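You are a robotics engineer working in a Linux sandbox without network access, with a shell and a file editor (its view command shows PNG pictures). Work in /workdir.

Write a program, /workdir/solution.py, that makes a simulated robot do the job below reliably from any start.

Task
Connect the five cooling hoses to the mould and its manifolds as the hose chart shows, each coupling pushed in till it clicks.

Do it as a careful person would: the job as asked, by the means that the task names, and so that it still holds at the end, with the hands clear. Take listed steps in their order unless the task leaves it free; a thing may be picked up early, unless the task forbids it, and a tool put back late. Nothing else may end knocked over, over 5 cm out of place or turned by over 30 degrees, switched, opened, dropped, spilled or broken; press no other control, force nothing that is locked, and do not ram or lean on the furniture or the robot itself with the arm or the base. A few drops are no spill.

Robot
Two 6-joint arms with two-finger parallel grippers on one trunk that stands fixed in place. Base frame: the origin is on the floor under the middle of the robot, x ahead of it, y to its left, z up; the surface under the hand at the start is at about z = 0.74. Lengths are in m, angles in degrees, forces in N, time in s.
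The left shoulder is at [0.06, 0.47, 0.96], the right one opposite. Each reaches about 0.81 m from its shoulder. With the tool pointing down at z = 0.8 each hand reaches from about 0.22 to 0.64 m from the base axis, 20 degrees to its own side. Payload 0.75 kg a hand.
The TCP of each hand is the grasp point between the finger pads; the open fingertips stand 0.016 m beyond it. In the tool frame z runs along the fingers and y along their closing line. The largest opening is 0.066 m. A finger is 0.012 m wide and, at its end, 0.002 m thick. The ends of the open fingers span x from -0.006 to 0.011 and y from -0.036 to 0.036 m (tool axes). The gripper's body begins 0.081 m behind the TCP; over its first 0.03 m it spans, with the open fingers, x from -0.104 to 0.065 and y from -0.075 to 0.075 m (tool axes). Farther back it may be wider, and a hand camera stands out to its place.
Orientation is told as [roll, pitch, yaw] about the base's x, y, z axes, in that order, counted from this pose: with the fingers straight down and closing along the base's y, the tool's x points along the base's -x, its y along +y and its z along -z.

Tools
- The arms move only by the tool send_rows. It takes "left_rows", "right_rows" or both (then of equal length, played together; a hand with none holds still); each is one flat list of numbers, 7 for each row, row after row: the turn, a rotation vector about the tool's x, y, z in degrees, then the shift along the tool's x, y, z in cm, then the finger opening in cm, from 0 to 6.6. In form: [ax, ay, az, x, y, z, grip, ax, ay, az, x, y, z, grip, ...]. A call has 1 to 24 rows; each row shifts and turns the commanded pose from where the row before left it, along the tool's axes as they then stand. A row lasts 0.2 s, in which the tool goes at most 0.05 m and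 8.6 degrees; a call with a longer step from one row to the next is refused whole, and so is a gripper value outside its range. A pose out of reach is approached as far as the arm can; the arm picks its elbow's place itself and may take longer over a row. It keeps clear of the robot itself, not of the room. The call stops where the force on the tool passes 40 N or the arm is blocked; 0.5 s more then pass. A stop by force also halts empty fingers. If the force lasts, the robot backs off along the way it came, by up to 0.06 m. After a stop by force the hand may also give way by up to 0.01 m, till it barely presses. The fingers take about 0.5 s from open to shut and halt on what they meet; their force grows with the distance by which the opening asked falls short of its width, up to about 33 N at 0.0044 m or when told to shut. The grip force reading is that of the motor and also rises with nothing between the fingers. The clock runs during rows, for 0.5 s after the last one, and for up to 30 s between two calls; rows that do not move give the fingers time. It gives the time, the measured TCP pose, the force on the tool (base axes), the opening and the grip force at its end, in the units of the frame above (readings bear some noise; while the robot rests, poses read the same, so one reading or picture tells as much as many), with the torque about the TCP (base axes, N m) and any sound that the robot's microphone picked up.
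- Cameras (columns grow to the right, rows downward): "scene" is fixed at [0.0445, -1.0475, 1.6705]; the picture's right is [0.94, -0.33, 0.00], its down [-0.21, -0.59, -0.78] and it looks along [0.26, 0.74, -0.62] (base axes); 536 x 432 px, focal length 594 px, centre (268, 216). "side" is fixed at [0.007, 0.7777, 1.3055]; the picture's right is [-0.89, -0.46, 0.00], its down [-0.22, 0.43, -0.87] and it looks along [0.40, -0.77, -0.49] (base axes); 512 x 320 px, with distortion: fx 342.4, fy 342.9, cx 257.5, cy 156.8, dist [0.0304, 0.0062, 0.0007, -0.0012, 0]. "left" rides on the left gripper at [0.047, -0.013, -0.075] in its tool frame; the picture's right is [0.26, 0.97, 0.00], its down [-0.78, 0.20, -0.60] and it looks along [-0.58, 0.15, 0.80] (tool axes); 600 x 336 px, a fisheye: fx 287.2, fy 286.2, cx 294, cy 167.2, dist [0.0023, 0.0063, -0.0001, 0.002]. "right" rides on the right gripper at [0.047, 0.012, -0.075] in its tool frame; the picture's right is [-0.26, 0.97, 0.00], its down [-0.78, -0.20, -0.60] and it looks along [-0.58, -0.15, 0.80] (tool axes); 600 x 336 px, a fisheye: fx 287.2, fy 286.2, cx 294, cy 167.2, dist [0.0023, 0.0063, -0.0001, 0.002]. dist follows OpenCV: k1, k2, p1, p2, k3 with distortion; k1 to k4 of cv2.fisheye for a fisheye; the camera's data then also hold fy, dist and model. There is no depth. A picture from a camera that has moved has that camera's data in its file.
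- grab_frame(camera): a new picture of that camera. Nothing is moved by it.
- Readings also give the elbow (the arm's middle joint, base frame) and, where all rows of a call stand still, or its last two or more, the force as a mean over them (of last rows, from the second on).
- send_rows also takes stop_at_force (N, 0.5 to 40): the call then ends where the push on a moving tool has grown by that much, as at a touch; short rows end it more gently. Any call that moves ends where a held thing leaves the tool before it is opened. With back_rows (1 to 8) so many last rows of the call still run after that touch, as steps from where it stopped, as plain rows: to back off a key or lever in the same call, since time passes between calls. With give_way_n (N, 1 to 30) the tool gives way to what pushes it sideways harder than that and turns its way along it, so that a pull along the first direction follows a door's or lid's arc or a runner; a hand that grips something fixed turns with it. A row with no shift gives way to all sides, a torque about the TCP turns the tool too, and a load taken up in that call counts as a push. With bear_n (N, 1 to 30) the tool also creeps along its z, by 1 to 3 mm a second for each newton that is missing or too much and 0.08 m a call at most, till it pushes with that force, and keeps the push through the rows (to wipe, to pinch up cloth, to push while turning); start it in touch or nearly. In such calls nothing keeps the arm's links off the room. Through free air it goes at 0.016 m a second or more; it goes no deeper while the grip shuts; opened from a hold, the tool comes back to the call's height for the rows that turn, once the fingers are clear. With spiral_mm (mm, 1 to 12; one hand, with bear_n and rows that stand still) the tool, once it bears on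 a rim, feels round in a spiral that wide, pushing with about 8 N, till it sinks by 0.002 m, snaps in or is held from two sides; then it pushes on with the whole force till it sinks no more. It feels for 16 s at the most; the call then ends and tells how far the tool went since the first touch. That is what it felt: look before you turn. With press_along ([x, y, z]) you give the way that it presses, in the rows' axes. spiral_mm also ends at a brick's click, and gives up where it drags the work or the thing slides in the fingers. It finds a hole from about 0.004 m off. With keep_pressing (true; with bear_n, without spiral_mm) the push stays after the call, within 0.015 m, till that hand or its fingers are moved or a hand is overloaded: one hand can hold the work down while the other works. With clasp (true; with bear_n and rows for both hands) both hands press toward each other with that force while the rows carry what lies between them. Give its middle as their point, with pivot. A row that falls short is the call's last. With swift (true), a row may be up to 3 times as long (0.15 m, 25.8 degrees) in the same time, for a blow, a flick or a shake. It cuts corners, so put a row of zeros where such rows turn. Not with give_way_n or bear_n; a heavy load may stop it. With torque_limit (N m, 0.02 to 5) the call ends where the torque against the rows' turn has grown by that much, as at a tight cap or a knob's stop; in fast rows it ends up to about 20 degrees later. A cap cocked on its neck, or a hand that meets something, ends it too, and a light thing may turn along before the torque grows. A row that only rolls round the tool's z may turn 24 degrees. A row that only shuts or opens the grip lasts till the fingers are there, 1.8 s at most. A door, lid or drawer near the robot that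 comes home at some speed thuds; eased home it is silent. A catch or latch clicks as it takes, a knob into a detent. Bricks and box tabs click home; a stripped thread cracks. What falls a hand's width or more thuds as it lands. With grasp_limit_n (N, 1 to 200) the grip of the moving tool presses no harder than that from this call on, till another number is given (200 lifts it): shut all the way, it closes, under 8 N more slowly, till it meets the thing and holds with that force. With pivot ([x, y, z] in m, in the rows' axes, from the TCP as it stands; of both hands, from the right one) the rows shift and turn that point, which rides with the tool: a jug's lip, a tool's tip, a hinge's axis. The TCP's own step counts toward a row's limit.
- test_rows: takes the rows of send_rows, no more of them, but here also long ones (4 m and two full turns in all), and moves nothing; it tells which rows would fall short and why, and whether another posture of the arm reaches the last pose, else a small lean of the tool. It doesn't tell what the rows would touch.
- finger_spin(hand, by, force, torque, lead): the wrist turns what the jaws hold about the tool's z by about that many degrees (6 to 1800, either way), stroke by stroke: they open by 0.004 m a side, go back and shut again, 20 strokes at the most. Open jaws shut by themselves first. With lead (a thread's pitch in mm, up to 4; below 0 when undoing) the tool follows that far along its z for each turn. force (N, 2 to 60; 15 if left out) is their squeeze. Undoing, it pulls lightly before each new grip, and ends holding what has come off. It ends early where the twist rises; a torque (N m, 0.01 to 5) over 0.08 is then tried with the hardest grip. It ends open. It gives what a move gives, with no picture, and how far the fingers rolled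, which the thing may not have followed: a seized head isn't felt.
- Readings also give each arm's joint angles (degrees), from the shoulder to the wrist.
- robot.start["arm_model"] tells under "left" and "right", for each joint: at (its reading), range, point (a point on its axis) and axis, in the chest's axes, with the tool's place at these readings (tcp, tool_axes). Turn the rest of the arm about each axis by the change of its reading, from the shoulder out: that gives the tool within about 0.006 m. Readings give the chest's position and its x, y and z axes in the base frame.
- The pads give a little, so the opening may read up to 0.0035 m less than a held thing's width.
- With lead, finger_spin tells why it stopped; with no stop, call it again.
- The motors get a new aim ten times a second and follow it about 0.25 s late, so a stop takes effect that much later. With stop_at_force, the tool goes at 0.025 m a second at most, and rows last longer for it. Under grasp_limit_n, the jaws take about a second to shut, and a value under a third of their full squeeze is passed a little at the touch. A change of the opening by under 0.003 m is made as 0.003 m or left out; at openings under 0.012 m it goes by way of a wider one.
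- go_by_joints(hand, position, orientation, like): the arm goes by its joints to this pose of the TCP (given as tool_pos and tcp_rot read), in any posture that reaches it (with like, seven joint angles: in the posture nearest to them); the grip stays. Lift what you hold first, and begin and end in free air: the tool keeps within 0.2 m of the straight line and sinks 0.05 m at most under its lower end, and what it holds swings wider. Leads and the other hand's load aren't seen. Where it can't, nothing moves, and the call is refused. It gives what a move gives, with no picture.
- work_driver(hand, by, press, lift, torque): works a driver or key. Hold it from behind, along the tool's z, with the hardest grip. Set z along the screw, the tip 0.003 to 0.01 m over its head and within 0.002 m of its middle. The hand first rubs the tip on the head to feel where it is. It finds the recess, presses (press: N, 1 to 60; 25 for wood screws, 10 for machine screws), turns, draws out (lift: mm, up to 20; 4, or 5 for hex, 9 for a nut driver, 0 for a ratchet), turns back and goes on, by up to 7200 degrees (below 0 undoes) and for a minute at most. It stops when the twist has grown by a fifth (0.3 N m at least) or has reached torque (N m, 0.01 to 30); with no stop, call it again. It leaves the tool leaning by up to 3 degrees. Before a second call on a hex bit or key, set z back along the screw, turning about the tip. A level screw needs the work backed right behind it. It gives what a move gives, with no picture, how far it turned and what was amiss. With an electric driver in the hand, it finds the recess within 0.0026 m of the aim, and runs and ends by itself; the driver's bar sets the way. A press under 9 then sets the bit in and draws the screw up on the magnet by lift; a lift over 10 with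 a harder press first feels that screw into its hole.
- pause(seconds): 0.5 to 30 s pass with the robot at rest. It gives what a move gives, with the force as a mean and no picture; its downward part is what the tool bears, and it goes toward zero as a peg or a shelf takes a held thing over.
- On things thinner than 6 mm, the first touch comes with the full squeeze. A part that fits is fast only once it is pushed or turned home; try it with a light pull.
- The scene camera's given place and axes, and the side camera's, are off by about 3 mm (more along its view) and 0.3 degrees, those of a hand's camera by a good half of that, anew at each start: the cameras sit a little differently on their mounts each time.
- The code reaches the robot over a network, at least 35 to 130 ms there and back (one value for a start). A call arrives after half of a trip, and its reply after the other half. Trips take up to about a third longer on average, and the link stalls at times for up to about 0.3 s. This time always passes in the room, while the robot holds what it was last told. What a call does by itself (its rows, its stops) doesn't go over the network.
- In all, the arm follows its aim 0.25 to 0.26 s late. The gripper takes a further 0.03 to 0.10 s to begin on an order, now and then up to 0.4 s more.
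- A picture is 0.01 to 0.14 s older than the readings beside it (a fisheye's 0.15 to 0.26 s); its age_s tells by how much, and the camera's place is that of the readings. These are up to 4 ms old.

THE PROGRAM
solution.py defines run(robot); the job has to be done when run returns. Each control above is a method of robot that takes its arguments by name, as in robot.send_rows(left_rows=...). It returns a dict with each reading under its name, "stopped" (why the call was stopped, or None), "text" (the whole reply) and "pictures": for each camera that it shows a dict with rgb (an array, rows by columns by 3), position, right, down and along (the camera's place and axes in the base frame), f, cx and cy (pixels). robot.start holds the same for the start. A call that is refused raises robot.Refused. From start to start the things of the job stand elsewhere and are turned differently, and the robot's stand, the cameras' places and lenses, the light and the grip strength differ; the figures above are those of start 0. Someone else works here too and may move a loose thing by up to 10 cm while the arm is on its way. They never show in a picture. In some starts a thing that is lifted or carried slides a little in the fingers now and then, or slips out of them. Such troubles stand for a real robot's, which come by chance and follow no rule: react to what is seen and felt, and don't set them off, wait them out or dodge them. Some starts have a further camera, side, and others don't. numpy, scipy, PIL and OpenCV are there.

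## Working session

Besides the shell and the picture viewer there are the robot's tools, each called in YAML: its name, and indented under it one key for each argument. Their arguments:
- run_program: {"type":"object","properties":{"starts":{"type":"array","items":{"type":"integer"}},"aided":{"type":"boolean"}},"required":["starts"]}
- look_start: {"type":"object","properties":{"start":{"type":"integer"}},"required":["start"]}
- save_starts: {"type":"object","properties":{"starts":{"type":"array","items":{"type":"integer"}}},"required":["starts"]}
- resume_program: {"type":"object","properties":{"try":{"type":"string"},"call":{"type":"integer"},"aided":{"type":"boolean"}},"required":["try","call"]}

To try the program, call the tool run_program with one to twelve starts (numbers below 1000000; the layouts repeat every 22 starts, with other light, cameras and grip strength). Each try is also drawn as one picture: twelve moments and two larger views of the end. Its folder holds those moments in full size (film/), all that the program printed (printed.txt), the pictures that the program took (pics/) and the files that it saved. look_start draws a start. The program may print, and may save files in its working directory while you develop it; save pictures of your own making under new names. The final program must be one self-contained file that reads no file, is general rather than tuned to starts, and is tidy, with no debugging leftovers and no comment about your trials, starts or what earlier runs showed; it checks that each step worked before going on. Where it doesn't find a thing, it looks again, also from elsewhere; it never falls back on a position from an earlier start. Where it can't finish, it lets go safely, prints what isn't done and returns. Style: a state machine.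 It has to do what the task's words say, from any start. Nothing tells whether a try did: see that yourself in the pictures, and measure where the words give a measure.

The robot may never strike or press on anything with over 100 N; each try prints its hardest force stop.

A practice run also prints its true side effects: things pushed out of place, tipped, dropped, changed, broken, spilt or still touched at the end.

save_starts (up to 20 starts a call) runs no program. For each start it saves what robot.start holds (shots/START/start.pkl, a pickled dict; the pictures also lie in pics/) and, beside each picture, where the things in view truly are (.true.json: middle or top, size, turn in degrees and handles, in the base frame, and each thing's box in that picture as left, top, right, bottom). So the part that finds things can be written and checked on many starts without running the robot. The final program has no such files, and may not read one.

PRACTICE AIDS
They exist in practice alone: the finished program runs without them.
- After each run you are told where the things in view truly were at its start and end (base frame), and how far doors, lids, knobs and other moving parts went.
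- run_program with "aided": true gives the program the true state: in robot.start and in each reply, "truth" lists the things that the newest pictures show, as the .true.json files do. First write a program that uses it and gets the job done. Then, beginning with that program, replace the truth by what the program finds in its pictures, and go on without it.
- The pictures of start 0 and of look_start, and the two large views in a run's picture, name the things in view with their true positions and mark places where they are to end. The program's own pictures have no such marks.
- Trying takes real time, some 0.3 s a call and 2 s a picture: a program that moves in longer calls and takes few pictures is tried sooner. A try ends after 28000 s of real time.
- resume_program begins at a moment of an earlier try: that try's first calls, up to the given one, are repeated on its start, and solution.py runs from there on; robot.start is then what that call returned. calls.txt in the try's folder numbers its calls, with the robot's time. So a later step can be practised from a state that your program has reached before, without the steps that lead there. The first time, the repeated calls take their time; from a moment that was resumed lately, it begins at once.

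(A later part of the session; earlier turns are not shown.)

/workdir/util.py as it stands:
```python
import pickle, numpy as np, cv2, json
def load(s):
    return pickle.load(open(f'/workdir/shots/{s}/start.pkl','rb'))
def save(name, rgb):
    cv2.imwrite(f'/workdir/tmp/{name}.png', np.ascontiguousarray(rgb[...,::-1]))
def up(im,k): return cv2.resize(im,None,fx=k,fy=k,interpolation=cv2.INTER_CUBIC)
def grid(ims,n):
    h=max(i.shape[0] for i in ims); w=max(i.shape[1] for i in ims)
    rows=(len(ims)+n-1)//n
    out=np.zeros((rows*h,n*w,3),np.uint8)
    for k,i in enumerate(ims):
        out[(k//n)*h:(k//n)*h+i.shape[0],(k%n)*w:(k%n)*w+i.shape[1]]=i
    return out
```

View /workdir/runs/004_start0/film.png

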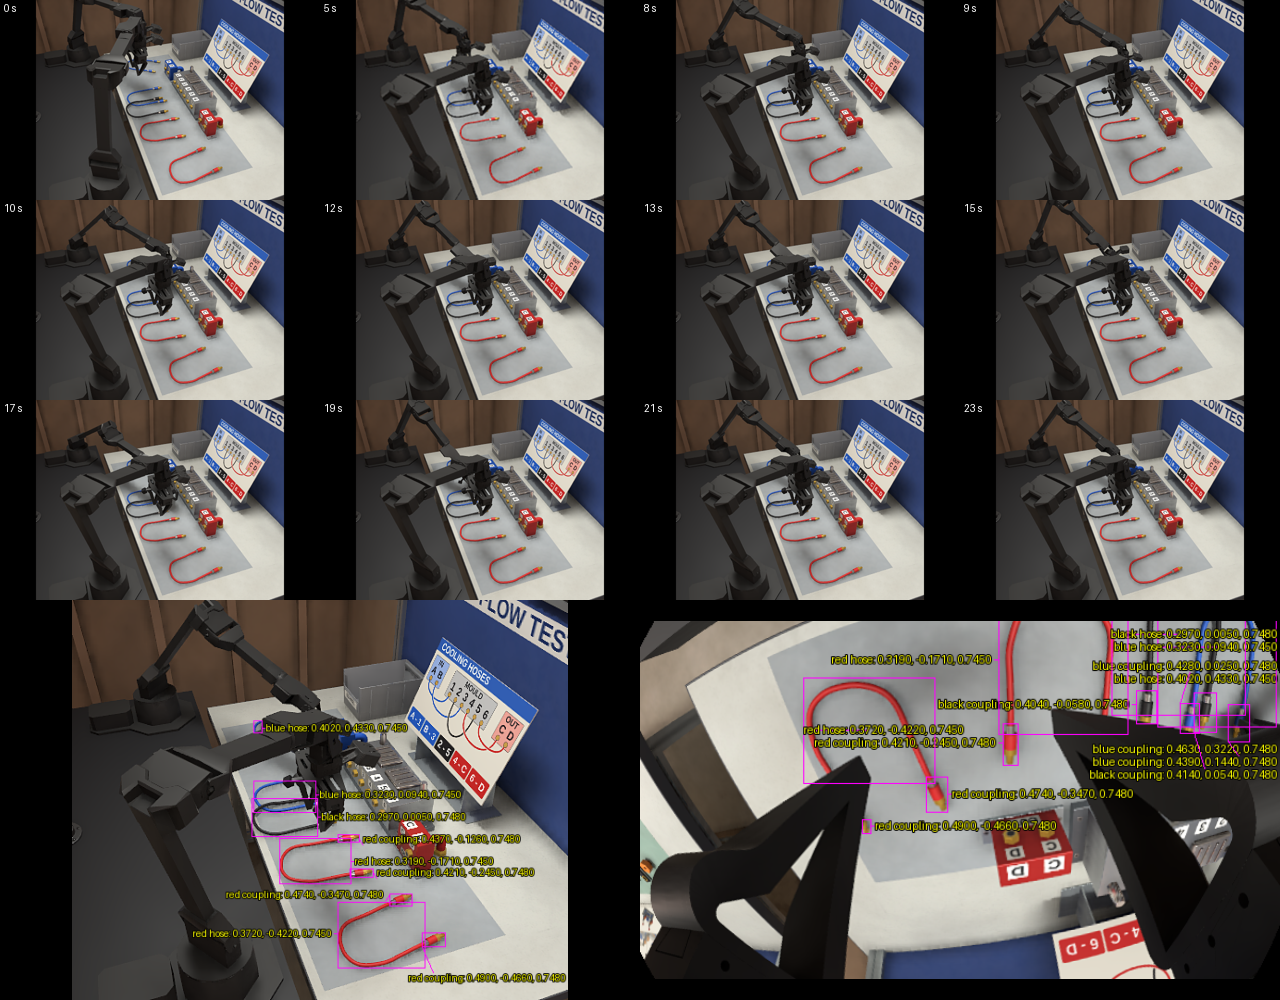

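```bash
cd /workdir; python3 -c "
from util import *
L=pickle.load(open('runs/004_start0/log.pkl','rb'))
ims=[r['pictures']['left']['rgb'] for n,k,r in L if n=='grab_frame' and 'left' in r['pictures']]
save('c',grid([up(i,1.4) for i in ims],2))
"
```

```text
(no output)
```

View /workdir/tmp/c.png

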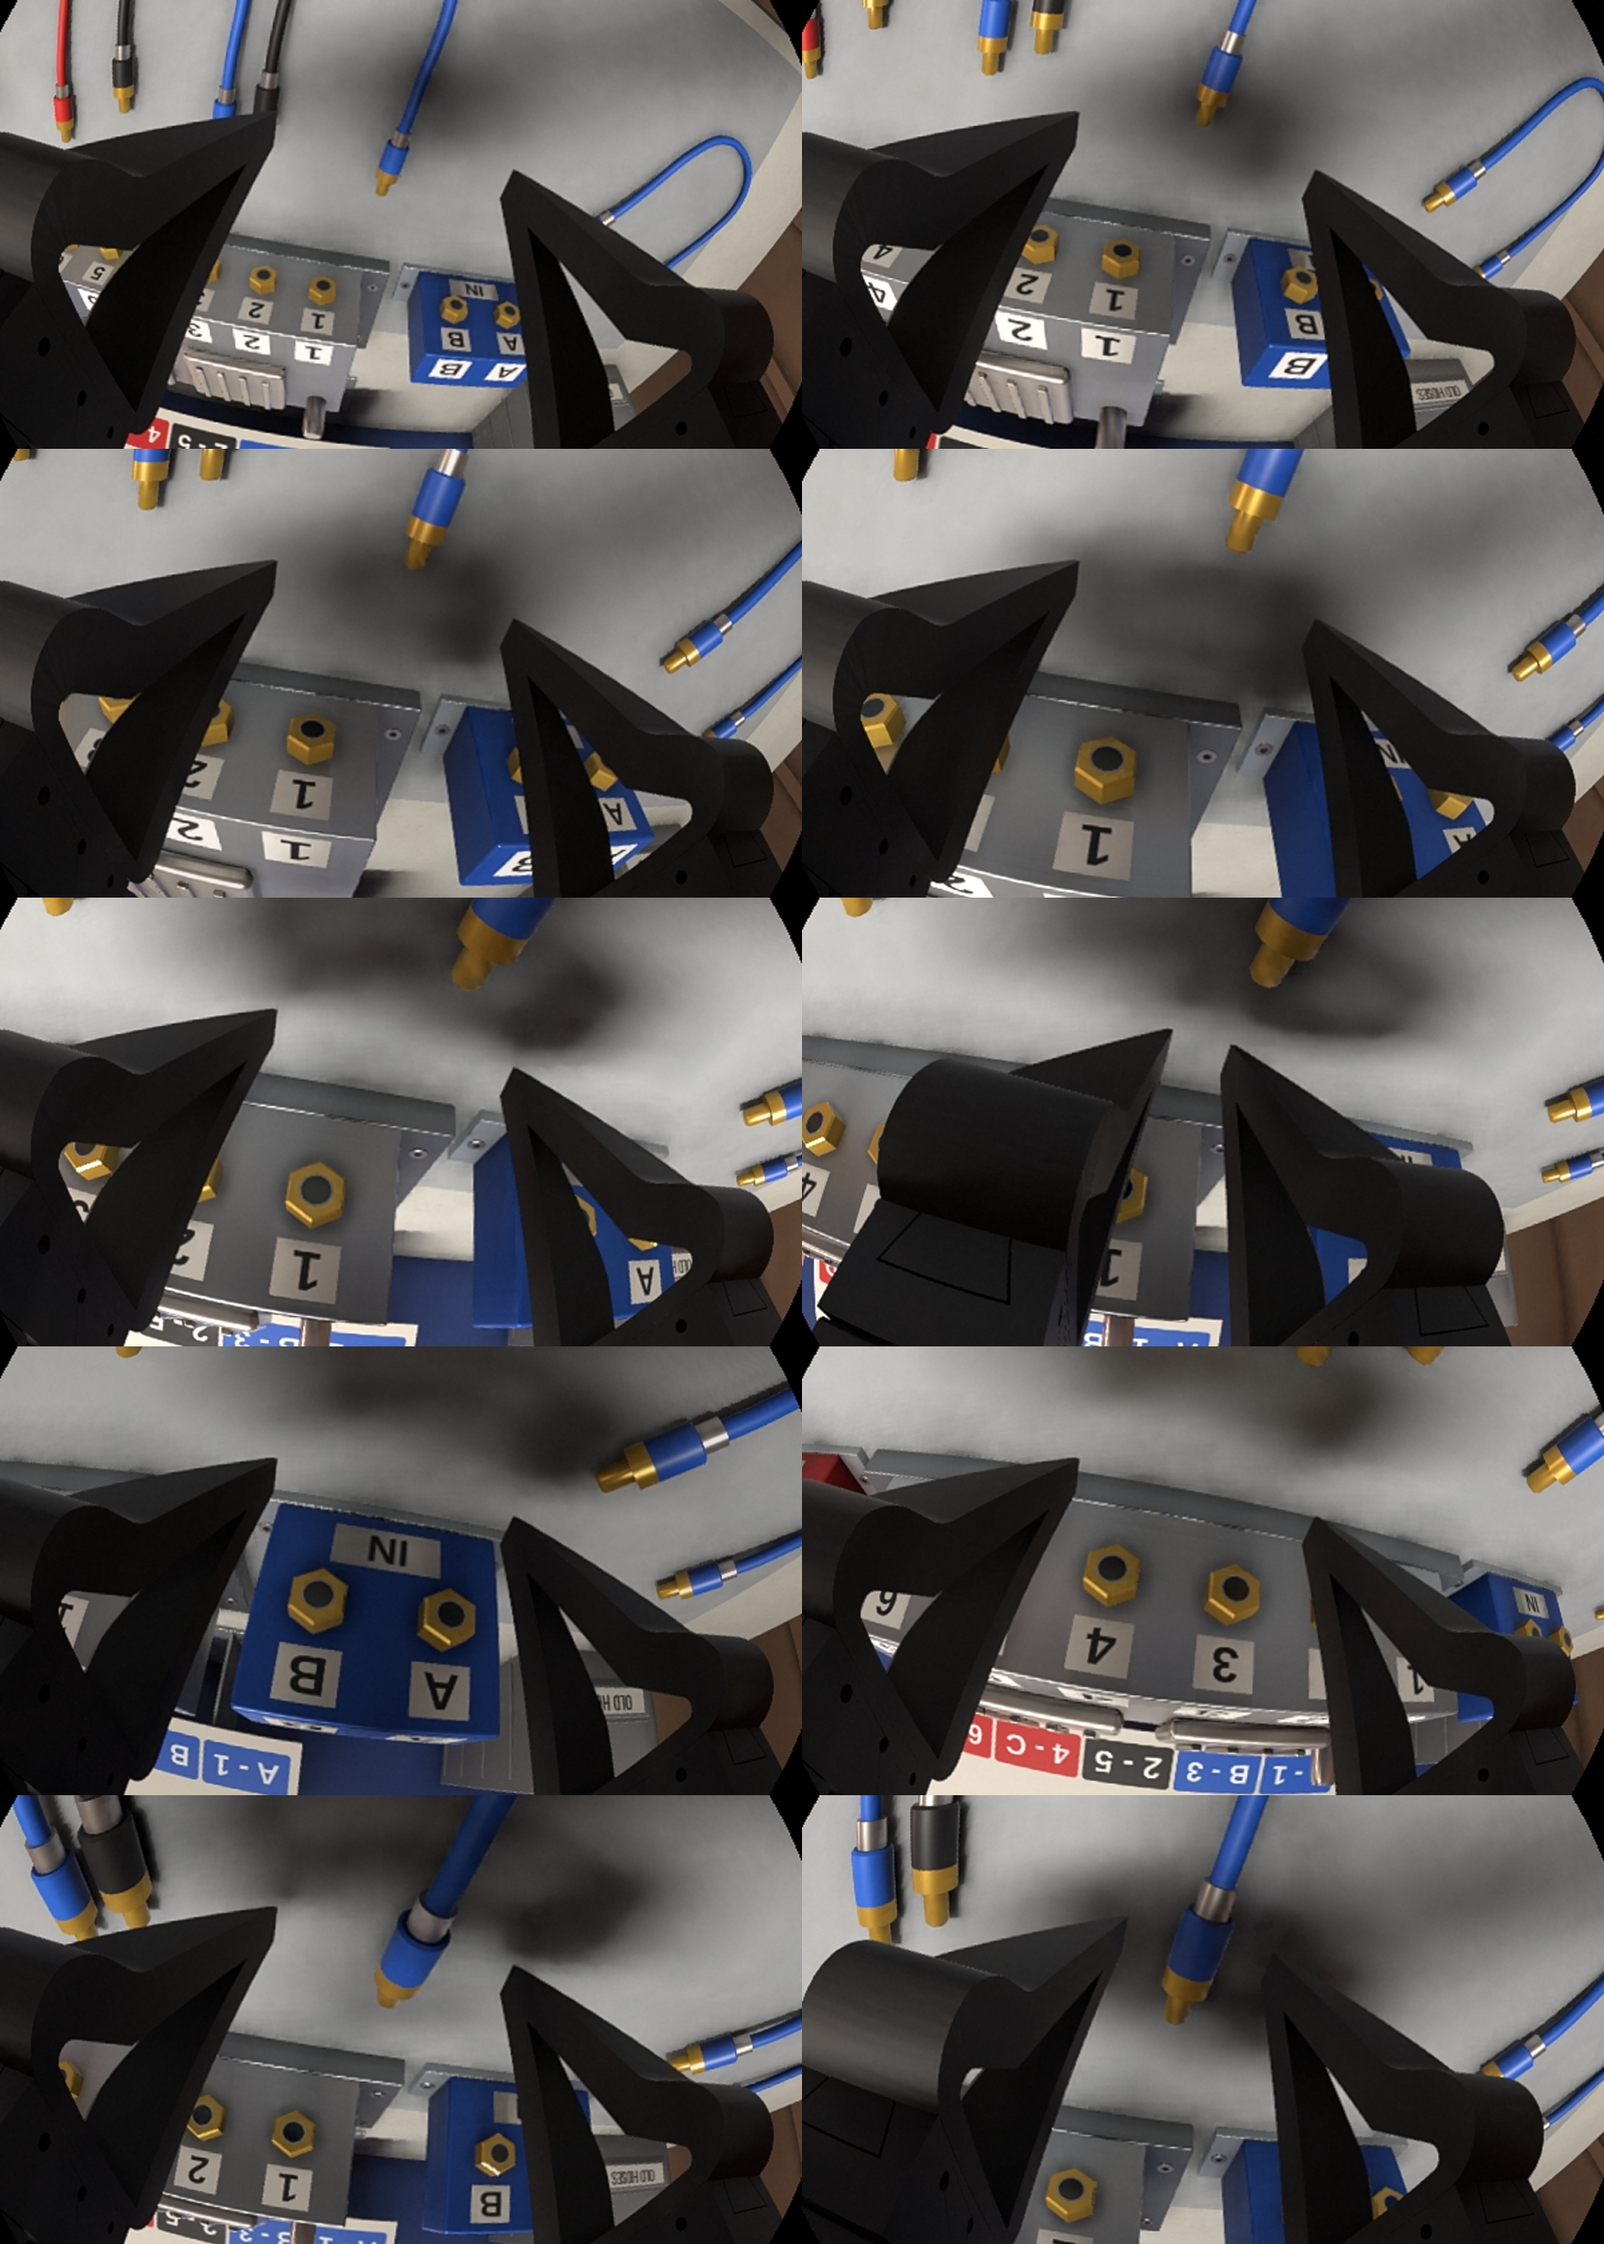

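```bash
cd /workdir; cat > cam.py <<'E'
import numpy as np, cv2
from scipy.spatial.transform import Rotation as Rot
class Cam:
    def __init__(s,p):
        s.rgb=p.get('rgb'); s.pos=np.array(p['position'],float)
        R=np.array([p['right'],p['down'],p['along']],float).T
        u,_,v=np.linalg.svd(R); s.R=u@v
        s.f=np.array([p['f'],p.get('fy',p['f'])]); s.c=np.array([p['cx'],p['cy']])
        s.model=p.get('model'); s.dist=np.array(p.get('dist',[0]*5),float)
    def img(s,Q):
        if s.model=='fisheye':
            r=np.hypot(Q[...,0],Q[...,1])+1e-12; t=np.arctan2(r,Q[...,2]); k=s.dist; t2=t*t
            d=t*(1+t2*(k[0]+t2*(k[1]+t2*(k[2]+t2*k[3]))))
            return Q[...,:2]*(d/r)[...,None]*s.f+s.c
        x=Q[...,0]/Q[...,2]; y=Q[...,1]/Q[...,2]; k1,k2,p1,p2,k3=s.dist; r2=x*x+y*y
        g=1+r2*(k1+r2*(k2+r2*k3))
        return np.stack([x*g+2*p1*x*y+p2*(r2+2*x*x),y*g+p1*(r2+2*y*y)+2*p2*x*y],-1)*s.f+s.c
    def proj(s,P): return s.img((np.asarray(P,float)-s.pos)@s.R)
    def ray(s,uv):
        uv=np.asarray(uv,float); m=(uv-s.c)/s.f
        if s.model=='fisheye':
            d=np.linalg.norm(m,axis=-1)+1e-12; t=d.copy(); k=s.dist
            for i in range(8):
                t2=t*t; t=d/(1+t2*(k[0]+t2*(k[1]+t2*(k[2]+t2*k[3]))))
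            Q=np.concatenate([m*(np.sin(t)/d)[...,None],np.cos(t)[...,None]],-1)
        else:
            x=m.copy()
            for i in range(8):
                Q=np.concatenate([x,np.ones(x.shape[:-1]+(1,))],-1); x=x+m-(s.img(Q)-s.c)/s.f
            Q=np.concatenate([x,np.ones(x.shape[:-1]+(1,))],-1); Q/=np.linalg.norm(Q,axis=-1,keepdims=True)
        return Q@s.R.T
def tri(obs):
    A=0;b=0
    for c,uv in obs:
        d=c.ray(uv); M=np.eye(3)-np.outer(d,d); A=A+M; b=b+M@c.pos
    return np.linalg.solve(A,b)
def rect(c,o,u,v,w,h,res):
    X,Y=np.meshgrid(np.arange(w)*res,np.arange(h)*res)
    P=np.array(o)+X[...,None]*np.array(u)+Y[...,None]*np.array(v)
    m=c.proj(P).astype(np.float32)
    return cv2.remap(c.rgb,m[...,0],m[...,1],cv2.INTER_CUBIC)
E
python3 -c "
from util import *
from cam import *
d=load(0)['pictures']
out=[]
for n in ('scene','side'):
    c=Cam(d[n])
    for z in (0.74,0.81):
        im=rect(c,[0.70,0.35,z],[0,-1,0],[-1,0,0],1400,500,0.0005)
        for k in range(0,1400,100): cv2.line(im,(k,0),(k,10),(255,255,0),1); cv2.putText(im,'%.2f'%(0.35-k*.0005),(k,25),0,0.4,(255,255,0))
        for k in range(0,500,100): cv2.line(im,(0,k),(10,k),(255,255,0),1); cv2.putText(im,'%.2f'%(0.70-k*.0005),(12,k+4),0,0.4,(255,255,0))
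        out.append(im)
save('c',grid(out,1))
"
```

```text
(no output)
```

View /workdir/tmp/c.png

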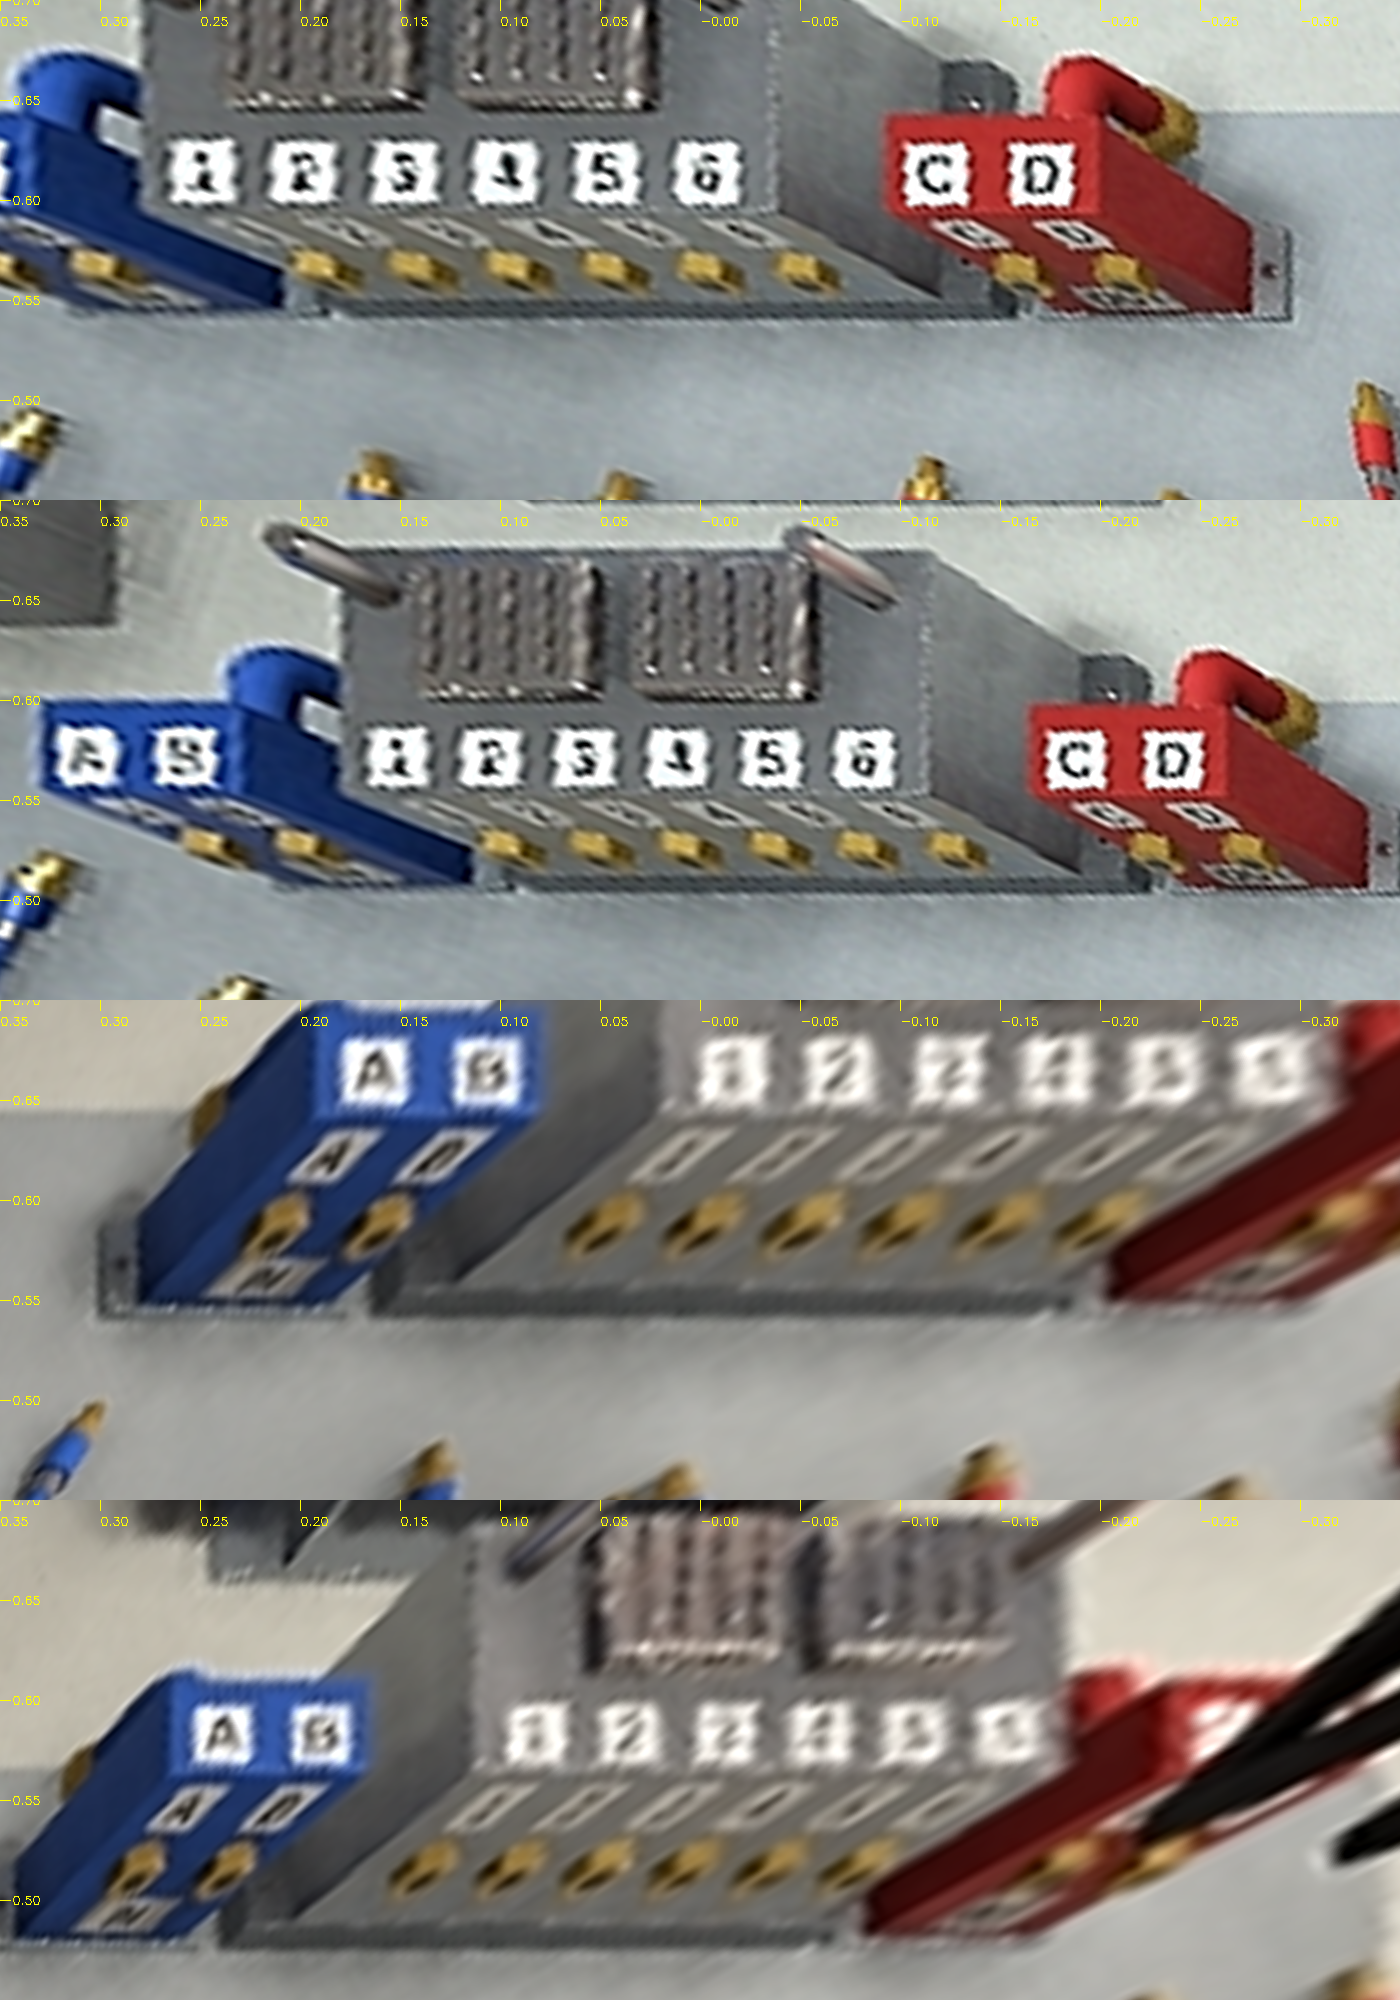

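```bash
cd /workdir; cat > dev.py <<'E'
import numpy as np, time, pickle, os
from scipy.spatial.transform import Rotation as Rot
R0=np.diag([-1.,1,-1])
def rot(rpy): return Rot.from_euler('xyz',rpy,degrees=True).as_matrix()@R0
class Dev:
    def __init__(s,robot):
        s.robot=robot; s.LOG=[('start',{},robot.start,None)]; s.r=robot.start
        s.cmd={h:[np.array(robot.start[h+'_tool_pos']),rot(robot.start[h+'_tcp_rot'])] for h in('left','right')}
    def call(s,name,**k):
        r=getattr(s.robot,name)(**k); s.LOG.append([name,k,r,{h:[x.copy() for x in v] for h,v in s.cmd.items()}])
        if 't' in r: s.r=r
        if r.get('stopped'): print('STOP',r['stopped'])
        return r
    def move(s,h,p,rpy,g,step=0.03,hold=0,**k):
        p0,Ra=s.cmd[h]; p=np.array(p,float); Rb=rot(rpy) if len(np.shape(rpy))==1 else rpy
        w=Rot.from_matrix(Ra.T@Rb).as_rotvec()
        n=int(max(1,np.ceil(np.linalg.norm(p-p0)/step),np.ceil(np.degrees(np.linalg.norm(w))/7)))
        rows=[];R=Ra
        for i in range(n):
            rows+=list(np.degrees(w/n))+list(R.T@(p-p0)/n*100)+[g]
            R=R@Rot.from_rotvec(w/n).as_matrix()
        rows+=[0,0,0,0,0,0,g]*hold
        s.cmd[h]=[p,Rb]
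        for i in range(0,len(rows),168):
            r=s.call('send_rows',**{h+'_rows':[float(x) for x in rows[i:i+168]]},**k)
        return r
    def pic(s,c): return s.call('grab_frame',camera=c)['pictures'][c]
    def save(s): pickle.dump(s.LOG,open('log.pkl','wb'))
E
cat > solution.py <<'E'
import sys; sys.path.insert(0,'/workdir')
from dev import *
def run(robot):
    d=Dev(robot); rng=np.random.default_rng(int(robot.start['left_tool_pos'][0]*1e4))
    d.move('right',[0.2,-0.62,1.0],[0,0,0],6.6)
    d.move('left',[0.2,0.62,1.0],[0,0,0],6.6)
    d.pic('scene'); d.pic('side')
    for h,sg in (('left',1),('right',-1)):
        d.move(h,[0.33,sg*0.2,0.95],[0,0,0],6.6)
        for i in range(30):
            far=i<12
            p=[rng.uniform(0.28,0.40) if far else rng.uniform(0.38,0.455),sg*rng.uniform(-0.1,0.30),rng.uniform(0.85,1.0) if far else rng.uniform(0.795,0.84)]
            rpy=[rng.uniform(-5,5),rng.uniform(-30,5),rng.uniform(-15,15)]
            if far and i%3==0:
                p[1]=sg*rng.uniform(0.3,0.5); rpy[2]=-sg*rng.uniform(20,45)
            d.move(h,p,rpy,6.6,hold=2)
            d.pic(h)
        p=np.array([0.40,sg*0.1,0.80])
        for i in range(40):
            p=np.clip(p+rng.normal(size=3)*rng.choice([0.002,0.005,0.012]),[0.35,-0.3,0.795],[0.45,0.3,0.85])
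            d.move(h,p,[0,-20,0],6.6,hold=1)
            if i%3==0: d.pic(h)
        d.move(h,[0.3,sg*0.3,1.0],[0,0,0],6.6)
        d.move(h,[0.2,sg*0.62,1.0],[0,0,0],6.6)
    d.save()
E
```

```text
(no output)
```

run_program:
  starts: [0,1,4]

```text
start 0: the program ran to its end; ended at 258 s after 238 calls; force stops 0; side effects: none; picture: runs/005_start0/film.png
truly, at the start (base frame, m): blue hose middle [0.402, 0.433, 0.745]; blue coupling middle [0.528, 0.422, 0.748], turned -123.0 degrees; blue coupling middle [0.463, 0.322, 0.748], turned -123.0 degrees; blue hose middle [0.323, 0.094, 0.745]; blue coupling middle [0.439, 0.144, 0.748], turned -95.0 degrees; blue coupling middle [0.428, 0.025, 0.748], turned -95.0 degrees; black hose middle [0.297, 0.005, 0.748]; black coupling middle [0.414, 0.054, 0.748], turned -93.0 degrees; black coupling middle [0.404, -0.058, 0.748], turned -93.0 degrees; red hose middle [0.319, -0.171, 0.745]; red coupling middle [0.437, -0.126, 0.748], turned -97.0 degrees; red coupling middle [0.421, -0.245, 0.748], turned -97.0 degrees; red hose middle [0.372, -0.422, 0.745]; red coupling middle [0.474, -0.347, 0.748], turned -82.0 degrees; red coupling middle [0.49, -0.466, 0.748], turned -82.0 degrees
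truly, at the end (base frame, m): blue hose middle [0.402, 0.433, 0.745]; blue coupling middle [0.528, 0.422, 0.748], turned -123.0 degrees; blue coupling middle [0.463, 0.322, 0.748], turned -123.0 degrees; blue hose middle [0.321, 0.108, 0.745]; blue coupling middle [0.431, 0.189, 0.748], turned -81.0 degrees; blue coupling middle [0.429, 0.033, 0.748], turned -93.0 degrees; black hose middle [0.297, 0.019, 0.748]; black coupling middle [0.407, 0.116, 0.748], turned -71.0 degrees; black coupling middle [0.404, -0.057, 0.748], turned -93.0 degrees; red hose middle [0.319, -0.171, 0.745]; red coupling middle [0.437, -0.126, 0.748], turned -97.0 degrees; red coupling middle [0.421, -0.245, 0.748], turned -97.0 degrees; red hose middle [0.372, -0.422, 0.745]; red coupling middle [0.474, -0.347, 0.748], turned -82.0 degrees; red coupling middle [0.49, -0.466, 0.748], turned -82.0 degrees

start 1: the program ran to its end; ended at 261 s after 238 calls; force stops 0; side effects: none; picture: runs/005_start1/film.png
truly, at the start (base frame, m): blue hose middle [0.266, 0.319, 0.747]; blue coupling middle [0.384, 0.333, 0.748], turned -115.0 degrees; blue coupling middle [0.359, 0.234, 0.749], turned -105.0 degrees; blue hose middle [0.369, 0.228, 0.745]; blue coupling middle [0.481, 0.288, 0.748], turned -88.0 degrees; blue coupling middle [0.481, 0.168, 0.748], turned -92.0 degrees; black hose middle [0.344, 0.053, 0.746]; black coupling middle [0.471, 0.113, 0.748], turned -115.0 degrees; black coupling middle [0.421, 0.003, 0.748], turned -114.0 degrees; red hose middle [0.257, -0.054, 0.748]; red coupling middle [0.347, 0.037, 0.749], turned -70.0 degrees; red coupling middle [0.377, -0.072, 0.748], turned -70.0 degrees; red hose middle [0.402, -0.301,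 0.745]; red coupling middle [0.528, -0.317, 0.748], turned -125.0 degrees; red coupling middle [0.458, -0.414, 0.748], turned -125.0 degrees
truly, at the end (base frame, m): blue hose middle [0.266, 0.319, 0.747]; blue coupling middle [0.384, 0.333, 0.748], turned -115.0 degrees; blue coupling middle [0.359, 0.234, 0.749], turned -105.0 degrees; blue hose middle [0.369, 0.228, 0.745]; blue coupling middle [0.481, 0.288, 0.748], turned -88.0 degrees; blue coupling middle [0.481, 0.168, 0.748], turned -92.0 degrees; black hose middle [0.344, 0.053, 0.746]; black coupling middle [0.471, 0.113, 0.748], turned -115.0 degrees; black coupling middle [0.421, 0.003, 0.748], turned -114.0 degrees; red hose middle [0.257, -0.054, 0.748]; red coupling middle [0.347, 0.037, 0.749], turned -70.0 degrees; red coupling middle [0.377, -0.072, 0.748], turned -70.0 degrees; red hose middle [0.402, -0.301, 0.745]; red coupling middle [0.528, -0.317, 0.748], turned -125.0 degrees; red coupling middle [0.458, -0.414, 0.748], turned -125.0 degrees

start 4: the program ran to its end; ended at 252 s after 238 calls; force stops 0; side effects: none; picture: runs/005_start4/film.png
truly, at the start (base frame, m): blue hose middle [0.352, 0.381, 0.745]; blue coupling middle [0.444, 0.467, 0.748], turned -75.0 degrees; blue coupling middle [0.474, 0.351, 0.748], turned -75.0 degrees; blue hose middle [0.319, 0.094, 0.745]; blue coupling middle [0.413, 0.179, 0.748], turned -77.0 degrees; blue coupling middle [0.441, 0.062, 0.748], turned -77.0 degrees; black hose middle [0.329, -0.067, 0.748]; black coupling middle [0.43, 0.006, 0.748], turned -81.0 degrees; black coupling middle [0.448, -0.109, 0.748], turned -82.0 degrees; red hose middle [0.29, -0.078, 0.745]; red coupling middle [0.404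, -0.05, 0.748], turned -108.0 degrees; red coupling middle [0.391, -0.162, 0.748], turned -105.0 degrees; red hose middle [0.33, -0.296, 0.745]; red coupling middle [0.455, -0.281, 0.748], turned -112.0 degrees; red coupling middle [0.411, -0.393, 0.748], turned -112.0 degrees
truly, at the end (base frame, m): blue hose middle [0.352, 0.381, 0.745]; blue coupling middle [0.444, 0.467, 0.748], turned -75.0 degrees; blue coupling middle [0.474, 0.351, 0.748], turned -75.0 degrees; blue hose middle [0.319, 0.094, 0.745]; blue coupling middle [0.413, 0.179, 0.748], turned -77.0 degrees; blue coupling middle [0.441, 0.062, 0.748], turned -77.0 degrees; black hose middle [0.329, -0.067, 0.748]; black coupling middle [0.43, 0.006, 0.748], turned -81.0 degrees; black coupling middle [0.448, -0.109, 0.748], turned -82.0 degrees; red hose middle [0.29, -0.078, 0.745]; red coupling middle [0.404, -0.05, 0.748], turned -108.0 degrees; red coupling middle [0.391, -0.162, 0.748], turned -105.0 degrees; red hose middle [0.33, -0.296, 0.745]; red coupling middle [0.455, -0.281, 0.748], turned -112.0 degrees; red coupling middle [0.411, -0.393, 0.748], turned -112.0 degrees
```

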